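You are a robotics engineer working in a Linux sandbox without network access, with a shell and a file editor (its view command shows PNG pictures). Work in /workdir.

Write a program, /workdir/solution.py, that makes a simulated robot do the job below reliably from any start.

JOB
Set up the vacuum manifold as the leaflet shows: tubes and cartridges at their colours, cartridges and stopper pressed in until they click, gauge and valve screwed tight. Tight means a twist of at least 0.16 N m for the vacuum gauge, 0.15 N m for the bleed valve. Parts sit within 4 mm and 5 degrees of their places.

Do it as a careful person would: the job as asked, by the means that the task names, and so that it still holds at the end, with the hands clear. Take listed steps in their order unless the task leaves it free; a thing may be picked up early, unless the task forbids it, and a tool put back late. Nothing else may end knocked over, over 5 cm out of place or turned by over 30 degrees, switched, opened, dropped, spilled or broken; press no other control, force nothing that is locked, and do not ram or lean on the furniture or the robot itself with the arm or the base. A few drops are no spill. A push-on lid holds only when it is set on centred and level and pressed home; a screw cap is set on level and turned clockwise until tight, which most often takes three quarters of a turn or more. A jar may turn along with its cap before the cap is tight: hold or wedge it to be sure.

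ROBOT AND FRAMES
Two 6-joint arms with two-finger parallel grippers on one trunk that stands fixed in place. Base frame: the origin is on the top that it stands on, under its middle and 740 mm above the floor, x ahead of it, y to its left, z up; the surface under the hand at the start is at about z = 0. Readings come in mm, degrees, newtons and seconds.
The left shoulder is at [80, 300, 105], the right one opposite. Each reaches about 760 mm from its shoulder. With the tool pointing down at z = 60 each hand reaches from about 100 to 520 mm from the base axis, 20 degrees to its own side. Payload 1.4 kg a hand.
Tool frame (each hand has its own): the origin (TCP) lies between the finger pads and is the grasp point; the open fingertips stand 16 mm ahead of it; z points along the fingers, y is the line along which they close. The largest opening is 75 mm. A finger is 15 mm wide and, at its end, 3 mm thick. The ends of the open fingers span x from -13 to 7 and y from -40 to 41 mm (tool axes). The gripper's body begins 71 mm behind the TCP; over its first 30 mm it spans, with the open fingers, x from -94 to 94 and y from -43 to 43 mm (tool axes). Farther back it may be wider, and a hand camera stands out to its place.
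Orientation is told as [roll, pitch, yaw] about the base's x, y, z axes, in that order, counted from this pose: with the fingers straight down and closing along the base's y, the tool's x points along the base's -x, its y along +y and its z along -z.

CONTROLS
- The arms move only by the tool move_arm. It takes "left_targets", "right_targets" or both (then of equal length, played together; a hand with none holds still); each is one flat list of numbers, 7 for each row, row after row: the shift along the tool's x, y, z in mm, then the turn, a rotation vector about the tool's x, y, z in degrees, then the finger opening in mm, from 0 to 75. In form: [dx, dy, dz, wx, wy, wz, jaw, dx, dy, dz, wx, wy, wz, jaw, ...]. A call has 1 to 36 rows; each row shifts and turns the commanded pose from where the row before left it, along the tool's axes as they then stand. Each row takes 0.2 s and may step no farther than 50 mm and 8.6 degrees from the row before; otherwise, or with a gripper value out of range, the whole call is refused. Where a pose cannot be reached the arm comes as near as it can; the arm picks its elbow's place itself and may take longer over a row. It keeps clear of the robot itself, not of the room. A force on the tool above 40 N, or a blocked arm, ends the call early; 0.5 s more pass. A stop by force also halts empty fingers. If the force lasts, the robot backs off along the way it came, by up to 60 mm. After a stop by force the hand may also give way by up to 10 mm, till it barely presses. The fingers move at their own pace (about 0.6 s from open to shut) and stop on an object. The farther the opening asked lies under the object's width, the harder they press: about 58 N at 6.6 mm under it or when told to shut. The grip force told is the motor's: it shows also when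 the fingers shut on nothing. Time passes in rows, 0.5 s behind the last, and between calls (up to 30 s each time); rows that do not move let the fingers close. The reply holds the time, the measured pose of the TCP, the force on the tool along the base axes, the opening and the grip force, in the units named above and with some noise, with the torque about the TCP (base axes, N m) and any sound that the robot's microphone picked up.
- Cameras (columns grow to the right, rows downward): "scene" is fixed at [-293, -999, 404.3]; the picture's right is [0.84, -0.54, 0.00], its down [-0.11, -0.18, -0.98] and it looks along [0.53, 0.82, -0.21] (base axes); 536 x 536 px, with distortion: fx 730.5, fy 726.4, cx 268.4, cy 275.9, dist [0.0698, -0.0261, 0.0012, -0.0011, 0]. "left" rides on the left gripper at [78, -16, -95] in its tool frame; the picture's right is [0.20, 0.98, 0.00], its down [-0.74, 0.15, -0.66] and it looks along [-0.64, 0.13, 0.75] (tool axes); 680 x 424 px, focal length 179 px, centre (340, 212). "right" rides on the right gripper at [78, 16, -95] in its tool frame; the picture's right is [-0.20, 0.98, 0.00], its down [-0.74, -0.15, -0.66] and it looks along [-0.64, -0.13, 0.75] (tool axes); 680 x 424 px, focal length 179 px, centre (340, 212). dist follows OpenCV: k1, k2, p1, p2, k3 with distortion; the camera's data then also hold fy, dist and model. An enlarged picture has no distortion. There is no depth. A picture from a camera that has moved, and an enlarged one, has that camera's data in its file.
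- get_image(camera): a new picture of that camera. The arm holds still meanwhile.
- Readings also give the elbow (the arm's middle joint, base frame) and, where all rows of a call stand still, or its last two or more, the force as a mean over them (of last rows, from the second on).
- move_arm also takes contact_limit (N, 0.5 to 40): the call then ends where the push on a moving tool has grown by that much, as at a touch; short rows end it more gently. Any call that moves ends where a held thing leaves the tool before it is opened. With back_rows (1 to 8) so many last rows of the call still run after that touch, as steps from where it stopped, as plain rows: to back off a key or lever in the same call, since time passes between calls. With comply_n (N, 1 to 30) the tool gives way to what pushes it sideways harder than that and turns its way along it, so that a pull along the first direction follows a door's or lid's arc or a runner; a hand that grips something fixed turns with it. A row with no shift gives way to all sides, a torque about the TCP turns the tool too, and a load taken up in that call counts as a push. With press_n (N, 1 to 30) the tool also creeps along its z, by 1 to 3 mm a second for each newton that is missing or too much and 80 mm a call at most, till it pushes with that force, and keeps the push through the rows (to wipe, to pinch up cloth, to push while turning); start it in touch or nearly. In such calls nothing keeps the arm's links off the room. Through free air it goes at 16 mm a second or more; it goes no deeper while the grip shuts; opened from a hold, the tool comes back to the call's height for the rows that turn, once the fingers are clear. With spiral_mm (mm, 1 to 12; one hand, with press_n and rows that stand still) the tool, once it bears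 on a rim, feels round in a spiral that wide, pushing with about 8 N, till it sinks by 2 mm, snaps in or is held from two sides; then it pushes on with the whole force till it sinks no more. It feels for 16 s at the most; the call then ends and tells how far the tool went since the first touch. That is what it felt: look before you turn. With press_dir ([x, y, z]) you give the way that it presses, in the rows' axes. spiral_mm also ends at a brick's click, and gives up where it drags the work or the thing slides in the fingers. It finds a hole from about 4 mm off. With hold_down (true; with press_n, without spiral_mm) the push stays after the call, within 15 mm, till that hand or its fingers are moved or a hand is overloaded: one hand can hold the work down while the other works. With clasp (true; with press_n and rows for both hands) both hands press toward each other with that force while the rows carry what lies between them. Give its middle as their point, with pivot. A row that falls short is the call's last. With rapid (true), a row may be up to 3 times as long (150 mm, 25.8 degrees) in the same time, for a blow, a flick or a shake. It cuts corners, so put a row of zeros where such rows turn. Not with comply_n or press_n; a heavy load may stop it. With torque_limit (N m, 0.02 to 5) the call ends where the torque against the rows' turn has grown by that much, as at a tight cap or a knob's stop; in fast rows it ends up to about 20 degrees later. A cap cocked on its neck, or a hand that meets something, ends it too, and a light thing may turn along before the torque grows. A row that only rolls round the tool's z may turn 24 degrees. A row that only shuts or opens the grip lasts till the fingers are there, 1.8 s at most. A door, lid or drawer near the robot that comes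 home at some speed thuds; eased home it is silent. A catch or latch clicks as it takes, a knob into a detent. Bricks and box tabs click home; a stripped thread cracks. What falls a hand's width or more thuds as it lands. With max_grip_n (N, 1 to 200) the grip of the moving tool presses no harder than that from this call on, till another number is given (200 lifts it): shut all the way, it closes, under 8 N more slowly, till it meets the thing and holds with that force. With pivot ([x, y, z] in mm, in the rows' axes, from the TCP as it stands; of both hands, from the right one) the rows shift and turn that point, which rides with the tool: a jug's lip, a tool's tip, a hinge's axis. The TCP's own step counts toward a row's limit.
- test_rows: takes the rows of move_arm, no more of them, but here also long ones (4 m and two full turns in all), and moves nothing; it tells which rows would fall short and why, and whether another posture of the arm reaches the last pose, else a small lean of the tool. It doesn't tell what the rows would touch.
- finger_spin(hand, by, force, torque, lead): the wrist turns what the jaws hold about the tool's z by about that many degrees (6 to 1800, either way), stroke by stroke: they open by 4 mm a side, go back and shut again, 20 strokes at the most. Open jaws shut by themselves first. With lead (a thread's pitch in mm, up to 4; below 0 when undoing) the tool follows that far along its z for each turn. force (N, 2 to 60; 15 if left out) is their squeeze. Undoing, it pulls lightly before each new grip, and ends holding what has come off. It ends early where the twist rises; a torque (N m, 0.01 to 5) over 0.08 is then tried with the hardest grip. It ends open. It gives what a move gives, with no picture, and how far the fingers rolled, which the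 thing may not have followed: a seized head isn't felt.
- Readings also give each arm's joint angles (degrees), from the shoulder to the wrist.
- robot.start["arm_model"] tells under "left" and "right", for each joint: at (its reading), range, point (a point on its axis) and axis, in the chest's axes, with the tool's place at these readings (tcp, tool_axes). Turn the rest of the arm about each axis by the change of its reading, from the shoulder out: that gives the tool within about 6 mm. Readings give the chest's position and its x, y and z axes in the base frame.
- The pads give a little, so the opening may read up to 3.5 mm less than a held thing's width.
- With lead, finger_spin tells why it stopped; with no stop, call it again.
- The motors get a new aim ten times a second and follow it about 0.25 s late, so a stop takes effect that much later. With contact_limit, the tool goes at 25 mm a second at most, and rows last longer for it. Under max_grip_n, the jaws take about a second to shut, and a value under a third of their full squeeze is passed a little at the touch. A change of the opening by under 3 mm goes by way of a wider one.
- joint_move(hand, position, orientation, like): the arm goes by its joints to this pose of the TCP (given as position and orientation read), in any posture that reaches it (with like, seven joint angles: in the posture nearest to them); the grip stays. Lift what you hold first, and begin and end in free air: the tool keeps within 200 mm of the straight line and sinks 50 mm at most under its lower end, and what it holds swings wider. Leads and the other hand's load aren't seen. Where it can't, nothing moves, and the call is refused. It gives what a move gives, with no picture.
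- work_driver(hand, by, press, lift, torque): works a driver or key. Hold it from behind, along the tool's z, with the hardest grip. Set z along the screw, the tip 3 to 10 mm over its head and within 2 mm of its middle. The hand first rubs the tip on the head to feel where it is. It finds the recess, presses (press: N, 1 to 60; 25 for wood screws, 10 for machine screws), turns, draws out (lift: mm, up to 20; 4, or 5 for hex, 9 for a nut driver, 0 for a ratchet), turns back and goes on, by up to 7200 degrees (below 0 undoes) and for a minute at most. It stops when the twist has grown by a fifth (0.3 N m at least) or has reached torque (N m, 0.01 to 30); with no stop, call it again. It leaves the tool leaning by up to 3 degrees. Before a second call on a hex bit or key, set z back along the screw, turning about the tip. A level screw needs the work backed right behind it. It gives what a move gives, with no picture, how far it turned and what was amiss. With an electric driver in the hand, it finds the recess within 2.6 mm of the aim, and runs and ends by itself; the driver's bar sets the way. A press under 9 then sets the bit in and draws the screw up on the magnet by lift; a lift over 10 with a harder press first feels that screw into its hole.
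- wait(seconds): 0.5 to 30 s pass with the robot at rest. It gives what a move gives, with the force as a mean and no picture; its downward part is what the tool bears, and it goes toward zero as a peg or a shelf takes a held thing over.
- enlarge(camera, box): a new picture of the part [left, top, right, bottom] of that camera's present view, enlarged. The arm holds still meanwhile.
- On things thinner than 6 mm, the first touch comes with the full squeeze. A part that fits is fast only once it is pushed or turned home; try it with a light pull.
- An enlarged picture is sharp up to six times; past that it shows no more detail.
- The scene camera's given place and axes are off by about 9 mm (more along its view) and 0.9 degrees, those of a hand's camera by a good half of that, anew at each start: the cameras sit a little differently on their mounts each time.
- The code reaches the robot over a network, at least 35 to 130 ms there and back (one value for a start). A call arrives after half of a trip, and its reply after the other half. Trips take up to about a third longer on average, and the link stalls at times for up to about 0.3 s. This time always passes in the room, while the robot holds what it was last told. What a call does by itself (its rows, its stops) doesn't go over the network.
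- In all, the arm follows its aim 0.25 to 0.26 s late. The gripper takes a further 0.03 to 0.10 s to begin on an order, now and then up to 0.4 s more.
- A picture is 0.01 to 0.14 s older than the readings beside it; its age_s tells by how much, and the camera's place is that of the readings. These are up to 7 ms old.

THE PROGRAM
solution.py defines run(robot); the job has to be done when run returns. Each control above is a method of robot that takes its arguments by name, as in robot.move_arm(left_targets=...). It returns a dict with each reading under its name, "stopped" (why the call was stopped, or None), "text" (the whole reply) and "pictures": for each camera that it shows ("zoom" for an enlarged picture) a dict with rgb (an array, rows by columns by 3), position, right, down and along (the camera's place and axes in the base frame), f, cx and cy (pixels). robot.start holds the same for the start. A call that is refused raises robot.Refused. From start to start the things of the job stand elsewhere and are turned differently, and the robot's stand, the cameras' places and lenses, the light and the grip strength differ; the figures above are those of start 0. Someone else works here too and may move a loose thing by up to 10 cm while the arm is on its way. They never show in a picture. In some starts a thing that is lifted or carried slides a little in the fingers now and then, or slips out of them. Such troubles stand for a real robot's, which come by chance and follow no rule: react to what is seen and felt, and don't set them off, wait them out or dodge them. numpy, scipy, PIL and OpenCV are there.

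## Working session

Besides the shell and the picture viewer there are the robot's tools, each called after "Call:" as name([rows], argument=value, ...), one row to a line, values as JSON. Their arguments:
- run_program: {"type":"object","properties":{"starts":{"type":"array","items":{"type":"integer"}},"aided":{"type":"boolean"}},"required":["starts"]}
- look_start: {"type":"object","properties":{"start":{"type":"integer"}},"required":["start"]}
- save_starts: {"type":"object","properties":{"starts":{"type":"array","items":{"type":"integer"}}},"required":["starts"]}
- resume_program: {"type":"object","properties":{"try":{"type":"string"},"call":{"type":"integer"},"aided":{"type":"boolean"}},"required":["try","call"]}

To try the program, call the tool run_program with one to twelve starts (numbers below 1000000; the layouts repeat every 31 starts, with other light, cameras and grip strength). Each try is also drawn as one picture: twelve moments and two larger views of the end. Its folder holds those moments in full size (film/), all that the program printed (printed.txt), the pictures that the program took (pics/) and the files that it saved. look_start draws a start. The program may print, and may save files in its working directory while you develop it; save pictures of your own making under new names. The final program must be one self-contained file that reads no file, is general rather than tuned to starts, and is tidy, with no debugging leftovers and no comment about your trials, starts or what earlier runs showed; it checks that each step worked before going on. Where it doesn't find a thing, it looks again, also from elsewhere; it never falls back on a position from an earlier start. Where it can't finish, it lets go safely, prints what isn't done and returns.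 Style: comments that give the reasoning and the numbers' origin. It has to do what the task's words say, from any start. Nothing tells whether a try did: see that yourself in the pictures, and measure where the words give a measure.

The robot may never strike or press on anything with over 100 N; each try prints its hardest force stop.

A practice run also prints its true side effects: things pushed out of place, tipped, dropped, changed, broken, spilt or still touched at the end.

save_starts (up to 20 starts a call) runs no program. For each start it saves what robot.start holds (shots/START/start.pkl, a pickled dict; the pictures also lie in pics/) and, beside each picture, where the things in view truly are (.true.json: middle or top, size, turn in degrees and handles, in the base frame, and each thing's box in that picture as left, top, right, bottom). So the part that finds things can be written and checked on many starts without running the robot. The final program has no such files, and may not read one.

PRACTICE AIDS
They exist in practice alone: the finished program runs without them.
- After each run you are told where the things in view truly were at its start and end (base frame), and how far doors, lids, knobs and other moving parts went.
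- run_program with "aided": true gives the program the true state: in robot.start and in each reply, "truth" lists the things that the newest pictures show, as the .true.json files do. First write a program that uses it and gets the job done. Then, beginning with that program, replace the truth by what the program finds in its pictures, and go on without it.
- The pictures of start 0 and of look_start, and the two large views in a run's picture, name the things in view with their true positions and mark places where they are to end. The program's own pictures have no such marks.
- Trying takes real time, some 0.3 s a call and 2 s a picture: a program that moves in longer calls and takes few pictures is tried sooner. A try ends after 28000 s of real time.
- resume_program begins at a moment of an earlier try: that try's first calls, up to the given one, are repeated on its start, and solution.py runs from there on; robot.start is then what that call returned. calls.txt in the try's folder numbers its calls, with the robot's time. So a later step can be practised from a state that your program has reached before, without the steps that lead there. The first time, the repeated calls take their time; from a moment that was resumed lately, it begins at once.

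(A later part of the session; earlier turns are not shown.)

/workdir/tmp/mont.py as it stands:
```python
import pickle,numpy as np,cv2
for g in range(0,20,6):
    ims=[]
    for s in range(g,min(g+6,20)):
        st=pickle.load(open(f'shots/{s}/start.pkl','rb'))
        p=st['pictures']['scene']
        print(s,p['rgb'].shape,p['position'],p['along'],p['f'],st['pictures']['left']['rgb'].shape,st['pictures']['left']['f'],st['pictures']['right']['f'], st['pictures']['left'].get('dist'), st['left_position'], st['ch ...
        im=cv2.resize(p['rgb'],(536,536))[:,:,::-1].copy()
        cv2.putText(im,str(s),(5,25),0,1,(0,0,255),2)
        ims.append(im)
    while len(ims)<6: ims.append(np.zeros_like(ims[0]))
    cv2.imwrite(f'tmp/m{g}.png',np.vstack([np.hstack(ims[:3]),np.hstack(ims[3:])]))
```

```bash
cd /workdir; cat dev/vis.py; cat dev/rect.py; cat dev/cal0.py; cat dev/body.py; cat dev/mont.py
```

```text
from kin import *
import cv2
from scipy.spatial import ConvexHull
cv2.setNumThreads(1)
def vec(*a):return np.array(a,float)
def unit(v):return v/np.linalg.norm(v,axis=-1,keepdims=True)
def put(M,P):return np.asarray(P)@M[:3,:3].T+M[:3,3]
def expo(x):return T(cv2.Rodrigues(np.array(x[3:],float))[0],x[:3])
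def logo(M):return np.r_[M[:3,3],cv2.Rodrigues(M[:3,:3])[0].ravel()]
class Shot:
    def __init__(s,p):
        s.rgb=p['rgb'];s.f=p['f'];s.c=vec(p['cx'],p['cy'])-.5;s.read=camT(p)
        u,_,v=np.linalg.svd(s.read[:3,:3]);s.read[:3,:3]=u@v
        s.cam=s.read.copy();s._img=None;s._resp={};s.blocks=[]
    @property
    def img(s):
        if s._img is None:s._img=cv2.GaussianBlur(s.rgb.astype(np.float32),(0,0),.7)
        return s._img
    def pix(s,C):return s.c+s.f*C[...,:2]/np.maximum(C[...,2:],1)
    def project(s,P):return s.pix(put(inv(s.cam),P))
    def inside(s,uv,m=0):return (uv>=m).all(-1)&(uv<vec(*s.rgb.shape[1::-1])-1-m).all(-1)
    def response(s,step):
        if step not in s._resp:
            g=np.log(cv2.resize(cv2.GaussianBlur(s.img,(0,0),.4*step),None,fx=1/step,fy=1/step,interpolation=cv2.INTER_AREA)+25)
            gx,gy=cv2.Sobel(g,-1,1,0,scale=.25),cv2.Sobel(g,-1,0,1,scale=.25)
            xx,yy,xy=(gx*gx).mean(2),(gy*gy).mean(2),(gx*gy).mean(2)
            m=np.sqrt(xx+yy)+1e-6;c,d=(xx-yy)/m**2,2*xy/m**2;m=m*m/(m*m+.06**2)
            out=[]
            for k in range(8):
                a=k*np.pi/4;r=m*np.maximum(c*math.cos(a)+d*math.sin(a),0)**2
                out.append(.5*cv2.dilate(r,np.ones((3,3),np.uint8))+.5*cv2.GaussianBlur(r,(0,0),.8))
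            s._resp[step]=np.array(out,np.float16)
        return s._resp[step]
def hull(P):return np.unique(ConvexHull(P).equations.round(5),axis=0)
def corners(lo,hi):return np.array([[x,y,z] for x in(lo[0],hi[0]) for y in(lo[1],hi[1]) for z in(lo[2],hi[2])],float)
def hidden(P,eye,solids,shrink=.25):
    out=np.zeros(len(P),bool)
    for H in solids:
        a=P@H[:,:3].T+H[:,3]+shrink;b=(eye-P)@H[:,:3].T
        t=-a/np.where(abs(b)<1e-9,1e-9,b)
        out|=np.maximum(np.where(b<0,t,0).max(1),0)<np.minimum(np.where(b>=0,t,1).min(1),1)
    return out
class Model:
    def __init__(s,gap):s.gap=gap;s.P=[];s.D=[];s.lathes=[];s.solids=[];s.shapes=[]
    def line(s,a,b,trim=.8):
        a,b=vec(*a),vec(*b);l=np.linalg.norm(b-a);n=max(2,int(l/s.gap));d=(b-a)/l
        s.P.append(a+np.linspace(min(trim,l/4),l-min(trim,l/4),n)[:,None]*d);s.D.append(np.tile(d,(n,1)))
    def loop(s,pts,trim=.8):
        for a,b in zip(pts,pts[1:]+pts[:1]):s.line(a,b,trim)
    def rect(s,x,y,w,h,z,trim=.8):s.loop([(x-w/2,y-h/2,z),(x+w/2,y-h/2,z),(x+w/2,y+h/2,z),(x-w/2,y+h/2,z)],trim)
    def ring(s,F,z,r):
        a=np.linspace(0,2*np.pi,max(10,int(6.3*r/s.gap)),endpoint=False)
        s.P.append(put(F,np.c_[r*np.cos(a),r*np.sin(a),0*a+z]));s.D.append(np.c_[-np.sin(a),np.cos(a),0*a]@F[:3,:3].T)
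    def solid(s,P):s.shapes.append(P);s.solids.append(hull(P))
    def box(s,lo,hi,edges=True):
        C=corners(lo,hi);s.solid(C)
        if edges:
            for i in range(8):
                for k in(1,2,4):
                    if not i&k and np.linalg.norm(C[i]-C[i|k])>5:s.line(C[i],C[i|k],2)
    def cone(s,z0,z1,r0,r1=None,F=np.eye(4),rims=(1,1),opaque=True):
        r1=r0 if r1 is None else r1
        s.lathes.append((F,z0,z1,r0,r1));a=np.arange(12)*np.pi/6
        P=put(F,np.vstack([np.c_[r*np.cos(a),r*np.sin(a),0*a+z] for r,z in((r0,z0),(r1,z1))]))
        if opaque:s.solid(P)
        else:s.shapes.append(P)
        for on,z,r in zip(rims,(z0,z1),(r0,r1)):
            if on:s.ring(F,z,r)
    def edges(s,eye):
        P,D=list(s.P),list(s.D)
        for F,z0,z1,r0,r1 in s.lathes:
            e=put(inv(F),eye);k=(r1-r0)/(z1-z0);c=(r0+k*(e[2]-z0))/math.hypot(e[0],e[1])
            if abs(c)>=1:continue
            n=max(2,int((z1-z0)/s.gap));z=z0+(z1-z0)*(np.arange(n)+.5)/n;r=r0+k*(z-z0)
            for a in math.atan2(e[1],e[0])+vec(1,-1)*math.acos(c):
                P.append(put(F,np.c_[r*math.cos(a),r*math.sin(a),z]));D.append(np.tile(F[:3,:3]@unit(vec(k*math.cos(a),k*math.sin(a),1)),(n,1)))
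        P,D=np.vstack(P),np.vstack(D);ok=~hidden(P,eye,s.solids)
        return P[ok],D[ok]
def outline(model,shot,M):
    """visible edge points: object frame, pixel, image normal"""
    A=inv(shot.cam)@M;eye=inv(A)[:3,3];P,D=model.edges(eye);C=put(A,P);uv=shot.pix(C)
    t=shot.pix(C+.1*D@A[:3,:3].T)-uv;l=np.linalg.norm(t,axis=1)
    ok=(C[:,2]>20)&shot.inside(uv,3)&(l*C[:,2]>.02*shot.f)
    if shot.blocks:ok[ok]=~hidden(C[ok],np.zeros(3),shot.blocks,-1.)
    t=t[ok]/l[ok,None];return P[ok],uv[ok],np.c_[t[:,1],-t[:,0]]
def snap(shot,uv,n,w):
    """offset along n of the best edge within w px, and its strength"""
    step=.5 if w<5 else 1.;s=np.arange(-w-2,w+2.01,step);t=np.c_[-n[:,1],n[:,0]];v=0
    for k in(-1.5,0,1.5):
        X=((uv+k*t)[:,None]+s[:,None]*n[:,None]).astype(np.float32)
        v=v+cv2.remap(shot.img,X[...,0],X[...,1],cv2.INTER_LINEAR,borderMode=cv2.BORDER_REPLICATE)/3
    d=int(1/step);g=np.linalg.norm(v[:,2*d:]-v[:,:-2*d],axis=2)/3.46;s=s[d:-d]
    peak=(g[:,1:-1]>=g[:,2:])&(g[:,1:-1]>g[:,:-2])
    sc=np.where(peak,np.sqrt(g[:,1:-1])*np.exp(-(s[1:-1]/w)**2),0);i=sc.argmax(1)+1;r=np.arange(len(i))
    a,b,c=g[r,i-1],g[r,i],g[r,i+1]
    return s[i]+step*np.clip(.5*(a-c)/np.minimum(a-2*b+c,-1e-6),-.5,.5),np.where(sc.max(1)>0,b,0)
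def shift(model,shot,M,reach,step=3):
    """best image shift (px) of the outline within reach px"""
    P,uv,n=outline(model,shot,M)
    if len(P)<10:return 0,M
    R=shot.response(step);k=int(reach/step)+1;R=np.pad(R,((0,0),(k+1,k+1),(k+1,k+1)));S=np.zeros((2*k+1,2*k+1),np.float32)
    b=np.round(np.arctan2(n[:,1],n[:,0])*8/np.pi).astype(int)%8;ij=np.round((uv+.5)/step-.5).astype(int)+1
    for o,(x,y) in zip(b,ij):S+=R[o,y:y+2*k+1,x:x+2*k+1]
    y,x=np.unravel_index(S.argmax(),S.shape);z=np.median(put(inv(shot.cam)@M,P)[:,2])
    return S.max()/len(P),T(None,shot.cam[:3,:3]@vec(x-k,y-k,0)*step*z/shot.f)@M
class Fit:pass
def refine(model,shots,M,sig,widths=(10,8,6,4,3,2,2),M0=None,floor=2.):
    M0=M if M0 is None else M0;W=np.diag(1/np.r_[sig[:3],np.radians(sig[3:])]**2);out=Fit()
    for w in widths:
        J,E,G=[],[],[]
        for sh in shots:
            P,uv,n=outline(model,sh,M)
            if not len(P):continue
            e,g=snap(sh,uv,n,w);A=inv(sh.cam)@M;C=put(A,P)
            d=(np.c_[n,-(n*C[:,:2]).sum(1)/C[:,2]]*sh.f/C[:,2:])@A[:3,:3]
            J.append(np.c_[d,np.cross(P,d)]);E.append(e);G.append(g)
        if not J or sum(map(len,E))<10:out.M,out.good,out.n,out.H=M,0,0,W*1e-9;return out
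        J,E,G=np.vstack(J),np.concatenate(E),np.concatenate(G);x=np.zeros(6);p=logo(inv(M0)@M);k=G**2/(G**2+floor**2*4)
        for c in(w,.6*w,.35*w,.25*w):
            r=E-J@x;u=k/(1+(r/c)**2)**2/max(1,.15*w*w);H=(J.T*u)@J
            x=np.linalg.solve(H+W,(J.T*u)@E-W@p)
        M=M@expo(x)
    r=E-J@x;hit=(abs(r)<1)&(G>floor)
    out.M,out.good,out.n,out.H,out.rms=M,hit.mean(),len(r),H,np.sqrt((r[hit]**2).mean()) if hit.any() else 9
    return out
def draw(model,shot,M,im=None):
    im=shot.rgb.copy() if im is None else im
    P,uv,n=outline(model,shot,M)
    if len(P):
      e,g=snap(shot,uv,n,2)
      for p,a,b in zip(uv,e,g):cv2.circle(im,tuple((p*16).round().astype(int).tolist()),14,(0,255,0) if abs(a)<1 and b>2 else (255,0,0),-1,cv2.LINE_AA,4)
    return im
PORTS=[-85,-51,-17,17,51,85]
def lid_model():
    m=Model(3.);m.box((-114,-54,-14),(114,54,0),False);m.rect(0,0,228,108,0,2)
    m.gap=1.6
    for x in PORTS:m.ring(T(None,(x,-19,0)),0,3.3)
    m.ring(T(None,(-76,24,0)),0,5.25);m.ring(T(None,(76,24,0)),0,4.2)
    m.gap=2.2
    for x in PORTS[:5]:m.rect(x,-45.1,21.5,9.3,0,2)
    m.box((-26,8,0),(26,22,30),False)
    return m
from cal0 import *
from mont import mont
X10=np.load('../tmp/x10.npy')
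def shots(run):
    out=[]
    for p in pickle.load(open(f'../runs/{run}/log.pkl','rb')):
        s=Shot(p);s.tag=p['tag']
        if p['hand']=='left':s.cam=camof(X10,qof(p['read'],'left'),s.read)
        out.append(s)
    return out
def rect(sh,F,box,s,grid=10,gain=1.,stretch=False):
    a,b=np.meshgrid(np.arange(box[0],box[1],1/s),np.arange(box[3],box[2],-1/s));uv=sh.project(put(F,np.stack([a,b,0*a],-1))).astype('f')
    im=cv2.remap(sh.rgb,uv[...,0],uv[...,1],cv2.INTER_CUBIC).astype('f')
    if stretch:im=(im-np.median(im[im.sum(2)>0],0))*gain+128
    else:im*=gain
    im=np.clip(im,0,255).astype(np.uint8);o=im.copy()
    for k in range(int(np.ceil(box[0]/grid))*grid,int(box[1]),grid):x=int((k-box[0])*s);cv2.line(o,(x,0),(x,9999),(255,255,0));cv2.putText(im,str(k),(x+1,10),0,.33,(255,0,0))
    for k in range(int(np.ceil(box[2]/grid))*grid,int(box[3]),grid):y=int((box[3]-k)*s);cv2.line(o,(0,y),(9999,y),(255,255,0));cv2.putText(im,str(k),(0,y-1),0,.33,(255,0,0))
    return cv2.addWeighted(im,.75,o,.25,0)
def facing(sh,p,axis):
    """plane through the axis that faces the camera; first coordinate along the axis"""
    p=vec(*p);a=unit(vec(*axis));e=sh.cam[:3,3]-p;n=unit(e-a*(e@a));return T(np.c_[a,np.cross(n,a),n],p)
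def ray(sh,u,v):return sh.cam[:3,3],unit(sh.cam[:3,:3]@vec(*((vec(u,v)-sh.c)/sh.f),1))
def onz(sh,u,v,z):o,d=ray(sh,u,v);return o+d*(z-o[2])/d[2]
def tri(*obs):
    A=np.zeros((3,3));b=np.zeros(3)
    for sh,u,v in obs:o,d=ray(sh,u,v);N=np.eye(3)-np.outer(d,d);A+=N;b+=N@o
    return np.linalg.solve(A,b)
from body import *
import pickle
from scipy.optimize import least_squares
exec(open('t3.py').read().split('for run')[0])
def camof(x,q,read):
    g=grav('left',q);d=np.r_[x[0:6]];d[1:5]+=x[12:16]*g[1:5];d[4:6]+=.06*np.tanh(g[4:6]/.03)
    B=T(None,(60,300,0))@expo(np.r_[x[16:19],np.radians(x[19:21]),0])@T(None,(-60,-300,0))
    return B@fk('left',q+d)@inv(fk('left',q))@read@expo(np.r_[x[6:9],np.radians(x[9:12])])
if __name__=='__main__':
  for run in ('008_start41','008_start0','008_start10'):
    M0,res=pickle.load(open(f'../tmp/cal_{run}.pkl','rb'))
    mu=np.zeros(22);mu[12:16]=[.06,.06,.28,.65];sd=np.r_[[2]*5,3,5,5,5,.5,.5,.5,.03,.05,.1,.2,10,10,10,2,2,.3]
    def rs(x):
        O=M0@T(rz(np.radians(x[21])))
        return np.r_[np.ravel([logo(inv(r[2])@inv(camof(x,r[0],r[1]))@O)*[2,2,2,700,700,700] for r in res]),(x-mu)/sd]
    s=least_squares(rs,mu);x=s.x;print(run,'off',x[:6],'mount',x[6:12],'grav',x[12:16],'base',x[16:],np.sqrt(np.mean(s.fun**2)))
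  np.save('../tmp/x10.npy',x)
from vis import *
def finger_shapes(w):
    out=[]
    for s in(1,-1):
        for prof in ([(7,16,3),(-5,16,3),(-25,-5,8),(7,-5,8)],[(7,-5,8),(-25,-5,8),(-42,-20,15),(7,-20,15)],[(7,-20,15),(-42,-20,15),(-62,-30,20),(7,-36,22),(7,-52,22),(-62,-52,22)],[(-62,-30,20),(-96,-38,22),(-96,-68,22),(7,-68,22),(7,-52,22)]):
            out.append(np.array([(x,s*(w/2+k*t),z) for x,z,t in prof for k in(0,1)],float))
    return out
def hand_shapes(w):
    return finger_shapes(w)+[corners((-94,-43,-100),(8,43,-55)),corners((-75,-30,-200),(-13,30,-100))]
def seg_dist(P,eye,a,b):
    """distance between the sight lines eye-P and the segment a-b"""
    Q=a+np.linspace(0,1,9)[:,None]*(b-a)-eye;d=P-eye;t=np.clip(d@Q.T/(d*d).sum(1)[:,None],0,1)
    return np.linalg.norm(t[...,None]*d[:,None]-Q,axis=2).min(1)
import sys,cv2,numpy as np,pickle
def mont(ims,path,cols=2,scale=1,labels=None):
    ims=[np.ascontiguousarray(i[:,:,::-1]) if i.ndim==3 else cv2.cvtColor(i,cv2.COLOR_GRAY2BGR) for i in ims]
    H=max(i.shape[0] for i in ims);W=max(i.shape[1] for i in ims)
    out=np.zeros((H*((len(ims)+cols-1)//cols),W*cols,3),np.uint8)
    for k,i in enumerate(ims):
        if labels:cv2.putText(i,str(labels[k]),(4,18),0,.6,(0,0,255),2)
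        out[k//cols*H:k//cols*H+i.shape[0],k%cols*W:k%cols*W+i.shape[1]]=i
    if scale!=1:out=cv2.resize(out,None,fx=scale,fy=scale,interpolation=cv2.INTER_AREA)
    cv2.imwrite(path,out)
if __name__=='__main__':
    L=pickle.load(open(sys.argv[1]+'/log.pkl','rb'));ids=eval(sys.argv[2])
    mont([L[i]['rgb'] for i in ids],'/workdir/tmp/a.png',int(sys.argv[3]),float(sys.argv[4]) if len(sys.argv)>4 else 1,[f"{i} {L[i]['tag']}" for i in ids])
```

```bash
cd /workdir; cat solution.py; cat dev/t3.py; cat dev/t7.py; cat dev/t6.py; ls start0/pics; python3 - <<'E'
import pickle,json
for s in (0,10):
    t=json.load(open(f'shots/{s}/pics/000_scene.true.json'))
    print(json.dumps(t)[:3000])
E
```

```text
import sys;sys.path.insert(0,'/workdir/dev')
from rig0 import *
from body import *
def run(robot):
    g=Rig(robot);rng=np.random.default_rng(1);h='left'
    g.joints('right',[-40,-30,95,70,90,0]);g.jaw[h]=0
    g.joints('left',[0,-20,90,70,90,0])
    Q=rng.uniform([-60,-50,50,20,15,-115],[80,60,150,86,165,115],(60000,6));C=[]
    for q in Q:
        M,J,_=fk(h,q,True);c=M@CAM(h)
        pts=np.array([M[:3,3],c[:3,3],J[3],put(M,vec(-90,0,-60)),put(M,vec(0,0,-100))])
        tank=(abs(pts[:,0]-335)<130)&(abs(pts[:,1]-120)<190)|(pts[:,1]>300)|(pts[:,0]>350)
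        if (pts[:,2]<np.where(tank,185,110)).any() or pts[:,0].max()>470 or pts[:,0].min()<110 or pts[:,1].max()>560 or J[2][2]<260:continue
        C.append((q,c))
    bl=[hull(put(inv(CAM(h)),s)) for s in hand_shapes(0)]
    def at(P,d,size,tag):
        P=vec(*P);d=vec(*d);best=None
        for q,c in C:
            e=np.linalg.norm(c[:3,3]-P-d)
            if best and e>best[0]:continue
            X=put(inv(c),P);uv=179.3*X[:2]/X[2];rr=179.3*size/2/X[2]
            if X[2]<50 or abs(uv[0])>250-rr or uv[1]<-200+rr*.6 or uv[1]>-40-rr*.6:continue
            best=(e,q,X[2],uv)
        q=best[1];q0=ik(h,g.cmd[h]);up=lambda q:[q[0],min(q[1],0),min(q[2],80),min(q[3],70),q[4],q[5]]
        g.joints(h,up(q0),up(q),q)
        u,v=g.pix(h,P);g.zoom(h,u,v,min(6,max(1.2,500/(179.3*size/best[2]))),tag)
    for d in((0,0,280),(-150,0,200),(-60,200,200),(0,-200,200)):at((335,120,70),d,300,'tank')
    for d in((0,0,250),(0,-200,120),(120,-150,150)):at((222,436,50),d,260,'rack')
    for d in((0,0,150),(-50,-70,130)):at((227,122,6),d,80,'sc')
    for d in((0,0,260),(-100,150,150)):at((280,-200,22),d,300,'block')
    for d in((0,0,260),(-150,150,150)):at((432,-170,45),d,300,'stand')
    for d in((-120,60,60),(-30,30,150)):at((305,-160,45),d,110,'gauge')
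    for d in((-120,60,60),(-30,30,150)):at((300,-245,45),d,100,'valve')
    for d in((0,0,190),(-100,0,180)):at((356,-85,9),d,110,'cart')
    at((452,-81,70),(-150,-30,100),120,'tube')
    at((431,519,20),(-60,-180,170),240,'lid')
    g.save()
from vis import *
import pickle
from scipy.optimize import least_squares
def axes(h,q):
    M,P,R=fk(h,q,True);s=SIDE[h]
    pts=[vec(60,300*s,0),P[0],P[1],P[2],P[3],P[3]]
    ax=[vec(0,0,-s),R[0][:,1],R[0][:,1],R[0][:,1],s*R[3][:,2],-s*R[4][:,0]]
    return M,np.array(pts),np.array(ax),P,R
def grav(h,q):
    M,pts,ax,P,R=axes(h,q)
    ms=[(1.47,(P[0]+P[1])/2,1),(.98,(P[1]+P[2])/2,2),(.47,P[3]*.8+P[2]*.2+R[3][:,2]*35,3),(.40,P[3]+R[4][:,0]*15,4),(.75,put(M,vec(-38,0,-85)),5)]
    return np.array([sum(m*9.81e-3*np.dot(np.cross(c-pts[j],[0,0,-1]),ax[j]) for m,c,k in ms if k>=j) for j in range(6)])
for run in ('008_start10','008_start41','008_start0'):
    M0,res=pickle.load(open(f'../tmp/cal_{run}.pkl','rb'));G=[grav('left',r[0]) for r in res]
    print(run,len(res),'grav',np.mean(G,0),np.std(G,0))
    def rs(x,use):
        x=x*use;out=[]
        O=M0@T(rz(np.radians(x[0])),x[1:4])
        for (q,read,A,H),g in zip(res,G):
            d=x[4:10]+x[16:22]*g+x[22:28]*np.tanh(g/.03)+x[28:34]*(q-[0,0,90,60,90,0])/100
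            C=fk('left',q+d)@inv(fk('left',q))@read@expo(np.r_[x[10:13],np.radians(x[13:16])])
            e=logo(inv(A@T(None,(0,0,0)))@inv(C)@O)
            out.append(np.r_[e[:3],np.degrees(e[3:])*3])
        return np.r_[np.ravel(out),x[:4]*[1,1,1,.05],x[4:]*.05]
    for name,idx in (('none',range(4)),('off+mount',range(16)),('+grav',range(22)),('+lash',range(28)),('off+lash',[*range(16),*range(22,28)]),('+scale',range(34))):
        use=np.zeros(34);use[list(idx)]=1
        s=least_squares(rs,np.zeros(34),args=(use,));e=s.fun[:6*len(res)].reshape(-1,6)
        print(f'{name:10s} rms',np.sqrt((e**2).mean(0))/[1,1,1,3,3,3])
        if name in('+grav','+lash','+scale'):x=s.x*use;print('    obj',x[:4],'off',x[4:10],'mount',x[10:16],'\n    grav',x[16:22],'lash',x[22:28],'scale',x[28:])
from rect import *
S=shots('010_start10');S6=shots('006_start10')
ims=[]
for sh in (S[0],S[1],S6[8],S6[10]):
    print(sh.cam[:3,3])
    for z in (0,130):ims.append(rect(sh,T(rz(-np.pi/2),(335,120,z)),(-140,140,-85,85),2.6,20,4,True))
mont(ims,'../tmp/a.png',2)
from body import *
import pickle,sys
from mont import mont
def ortho(L,res=2.):
    X,Y=np.meshgrid(np.arange(800,-150,-res),np.arange(1150,-750,-res),indexing='ij');P=np.stack([X,Y,0*X],-1).reshape(-1,3)
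    best=np.zeros(len(P));out=np.zeros((len(P),3),np.uint8)
    for p in L:
        if p['tag']!='wide':continue
        sh=Shot(p);C=put(inv(sh.cam),P);uv=sh.pix(C);ok=(C[:,2]>0)&sh.inside(uv)
        sc=sh.cam[2,3]/np.linalg.norm(C,axis=1)*ok
        i=np.flatnonzero(sc>best);bl=[hull(put(inv(CAM(p['hand'])),s)) for s in hand_shapes(0)]
        i=i[~hidden(C[i],np.zeros(3),bl,-6)]
        best[i]=sc[i];out[i]=sh.rgb[uv[i,1].round().astype(int),uv[i,0].round().astype(int)]
    im=out.reshape(X.shape+(3,)).copy()
    for y in range(-600,1200,200):cv2.line(im,(int((1150-y)/res),0),(int((1150-y)/res),10),(255,0,0));cv2.putText(im,str(y),(int((1150-y)/res),22),0,.4,(255,0,0))
    for x in range(0,800,100):cv2.line(im,(0,int((800-x)/res)),(10,int((800-x)/res)),(255,0,0));cv2.putText(im,str(x),(12,int((800-x)/res)),0,.4,(255,0,0))
    return im
ims=[];S=[0,2,5,7,8,9,15,16]
for s in S:
    L=pickle.load(open(f'../runs/009_start{s}/log.pkl','rb'));ims.append(ortho(L))
    th={}
    for p in L:
        for t in p['truth']:
            if not any(k in t['name'] for k in('tube','cartridge','stopcock','rack','lid')):th[t['name']]=t
    print(s,[(t['name'],t['centre'],t['size'],t['yaw'],t['tilt']) for t in th.values()])
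mont(ims,'../tmp/a.png',2,labels=S)
000_left.json
000_left.png
000_right.json
000_right.png
000_scene.json
000_scene.png
{"time_s": 0.0, "things": [{"name": "collection rack", "centre": [262.0, 383.0, 53.0], "size": [200.0, 82.0, 105.0], "yaw": 164.0, "tilt": 0, "foot_top_z": [0.0, 105.0], "box": [83, 262, 186, 320]}, {"name": "manifold lid", "centre": [505.0, 549.0, 22.0], "size": [228.0, 108.0, 44.0], "yaw": -128.0, "tilt": 0, "foot_top_z": [0.0, 44.0], "box": [170, 263, 217, 292]}, {"name": "red collection tube", "centre": [465.0, -123.0, 54.0], "size": [16.0, 16.0, 100.0], "yaw": -88.0, "tilt": 0, "foot_top_z": [4.0, 104.0], "box": [363, 301, 374, 342]}, {"name": "stopcock", "centre": [482.0, 124.0, 6.0], "size": [13.0, 22.0, 49.0], "yaw": 168.0, "tilt": 90, "foot_top_z": [-2.0, 15.0], "box": [285, 316, 298, 327]}, {"name": "yellow collection tube", "centre": [467.0, -211.0, 54.0], "size": [16.0, 16.0, 100.0], "yaw": -88.0, "tilt": 0, "foot_top_z": [4.0, 104.0], "box": [400, 314, 413, 357]}, {"name": "green collection tube", "centre": [462.0, -35.0, 54.0], "size": [16.0, 16.0, 100.0], "yaw": -88.0, "tilt": 0, "foot_top_z": [4.0, 104.0], "box": [329, 291, 339, 329]}, {"name": "stopcock", "centre": [546.0, -252.0, 6.0], "size": [13.0, 22.0, 49.0], "yaw": -108.0, "tilt": 90, "foot_top_z": [-2.0, 15.0], "box": [445, 369, 474, 379]}, {"name": "blue collection tube", "centre": [466.0, -167.0, 54.0], "size": [16.0, 16.0, 100.0], "yaw": -88.0, "tilt": 0, "foot_top_z": [4.0, 104.0], "box": [381, 307, 392, 350]}, {"name": "stopcock", "centre": [139.0, 120.0, 6.0], "size": [13.0, 22.0, 49.0], "yaw": -85.0, "tilt": 90, "foot_top_z": [-2.0, 15.0], "box": [111, 347, 140, 358]}, {"name": "purple collection tube", "centre": [463.0, -79.0, 54.0], "size": [16.0, 16.0, 100.0], "yaw": -88.0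, "tilt": 0, "foot_top_z": [4.0, 104.0], "box": [346, 296, 357, 336]}, {"name": "stopcock", "centre": [277.0, -309.0, 6.0], "size": [13.0, 22.0, 49.0], "yaw": -55.0, "tilt": 90, "foot_top_z": [-2.0, 15.0], "box": [335, 415, 355, 435]}, {"name": "red cartridge", "centre": [418.0, -169.0, 42.0], "size": [21.0, 21.0, 76.0], "yaw": 92.0, "tilt": 0, "foot_top_z": [4.0, 80.0], "box": [357, 326, 370, 355]}, {"name": "yellow cartridge", "centre": [484.0, 32.0, 9.0], "size": [21.0, 21.0, 76.0], "yaw": -110.0, "tilt": 88, "foot_top_z": [-3.0, 21.0]}, {"name": "green cartridge", "centre": [369.0, -304.0, 9.0], "size": [21.0, 21.0, 76.0], "yaw": -113.0, "tilt": 88, "foot_top_z": [-3.0, 21.0], "box": [369, 399, 425, 415]}, {"name": "blue cartridge", "centre": [415.0, -81.0, 42.0], "size": [21.0, 21.0, 76.0], "yaw": 92.0, "tilt": 0, "foot_top_z": [4.0, 80.0], "box": [324, 313, 334, 341]}, {"name": "purple cartridge", "centre": [417.0, -125.0, 42.0], "size": [21.0, 21.0, 76.0], "yaw": 92.0, "tilt": 0, "foot_top_z": [4.0, 80.0], "box": [339, 319, 352, 347]}]}
{"time_s": 0.0, "things": [{"name": "collection rack", "centre": [222.0, 436.0, 53.0], "size": [200.0, 82.0, 105.0], "yaw": -1.0, "tilt": 0, "foot_top_z": [0.0, 105.0], "box": [121, 270, 165, 359]}, {"name": "manifold lid", "centre": [431.0, 519.0, 22.0], "size": [228.0, 108.0, 44.0], "yaw": 79.0, "tilt": 0, "foot_top_z": [0.0, 44.0], "box": [55, 210, 155, 260]}, {"name": "red collection tube", "centre": [458.0, -169.0, 54.0], "size": [16.0, 16.0, 100.0], "yaw": -86.0, "tilt": 0, "foot_top_z": [4.0, 104.0], "box": [378, 181, 391, 199]}, {"name": "stopcock", "centre": [255.0, -50.0, 6.0], "size": [13.0, 22.0, 49.0], "yaw": 106.0, "tilt": 90, "foot_top_z": [-2.0, 15.0], "box": [337, 271, 348, 291]}, {"name": "yellow collection tube",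 "centre": [464.0, -257.0, 54.0], "size": [16.0, 16.0, 100.0], "yaw": -86.0, "tilt": 0, "foot_top_z": [4.0, 104.0], "box": [412, 175, 428, 193]}, {"name": "stopcock", "centre": [461.0, -334.0, 6.0], "size": [13.0, 22.0, 49.0], "yaw": 132.0, "tilt": 90, "foot_top_z": [-2.0, 15.0], "box": [442, 187, 450, 198]}, {"name": "green collection tube", "centre": [452.0, -81.0, 54.0], "size": [16.0, 16.0, 100.0], "yaw": -86.0, "tilt": 0, "foot_top_z": [4.0, 104.0], "box": [344, 188, 354, 204]}, {"name": "stopcock", "centre": [166.0, -280.0, 6.0], "size": [13.0, 22.0, 49.0], "yaw": 93.0, "tilt": 90, "foot_top_z": [-2.0, 15.0], "box": [437, 297, 447, 317]}, {"name": "blue collection tube", "centre": [461.0, -213.0, 54.0], "size": [16.0, 16.0, 100.0], "yaw": -86.0, "tilt": 0, "foot_top_z": [4.0, 104.0], "box": [395, 179, 409, 195]}, {"name": "stopcock", "centre": [227.0, 122.0, 6.0], "size": [13.0, 22.0, 49.0], "yaw": 76.0, "tilt": 90, "foot_top_z": [-2.0, 15.0], "box": [271, 290, 281, 309]}, {"name": "purple collection tube", "centre": [455.0, -125.0, 54.0], "size": [16.0, 16.0, 100.0], "yaw": -86.0, "tilt": 0, "foot_top_z": [4.0, 104.0], "box": [362, 185, 372, 201]}, {"name": "stopcock", "centre": [534.0, -214.0, 6.0], "size": [13.0, 22.0, 49.0], "yaw": 27.0, "tilt": 90, "foot_top_z": [-2.0, 15.0], "box": [383, 163, 400, 176]}, {"name": "red cartridge", "centre": [413.0, -216.0, 42.0], "size": [21.0, 21.0, 76.0], "yaw": 94.0, "tilt": 0, "foot_top_z": [4.0, 80.0], "box": [399, 200, 411, 213]}, {"name": "yellow cartridge", "centre": [356.0, -85.0, 9.0], "size": [21.0, 21.0, 76.0], "yaw": -176.0, "tilt": 88, "foot_top_z": [-3.0, 21.0], "box": [335, 235, 364, 247]}, {"name": "green cartridge", "centre": [379.0, -314.0, 9.0], "size": [21.0, 21.0, 76.0], "yaw": -139.0, "tilt": 88, "foot_top_z":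 [-3.0, 21.0], "box": [428, 213, 450, 235]}, {"name": "blue cartridge", "centre": [407.0, -128.0, 42.0], "size": [21.0, 21.0, 76.0], "yaw": 94.0, "tilt": 0, "foot_top_z": [4.0, 80.0], "box": [365, 206, 375, 219]}]}
```

View /workdir/start0/pics/000_scene.png

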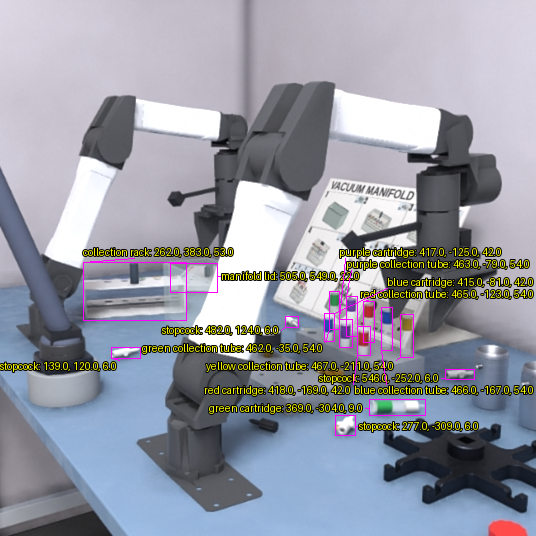

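```bash
cd /workdir; python3 dev/mont.py runs/010_start10 "range(0,7)" 2 1; cp tmp/a.png tmp/b.png; python3 dev/mont.py runs/010_start10 "range(7,13)" 2 1; cp tmp/a.png tmp/c.png;  python3 dev/mont.py runs/010_start10 "range(13,21)" 2 1; ls runs/010_start10 runs/010_start10/pics | head -30; ls pics | head
```

```text
runs/010_start10:
calls.txt
film
film.png
log.pkl
pics
printed.txt
solution.py

runs/010_start10/pics:
000_left.json
000_left.png
000_right.json
000_right.png
000_scene.json
000_scene.png
005_zoom.json
005_zoom.png
007_zoom.json
007_zoom.png
011_zoom.json
011_zoom.png
014_zoom.json
014_zoom.png
017_zoom.json
017_zoom.png
020_zoom.json
020_zoom.png
022_zoom.json
022_zoom.png
```

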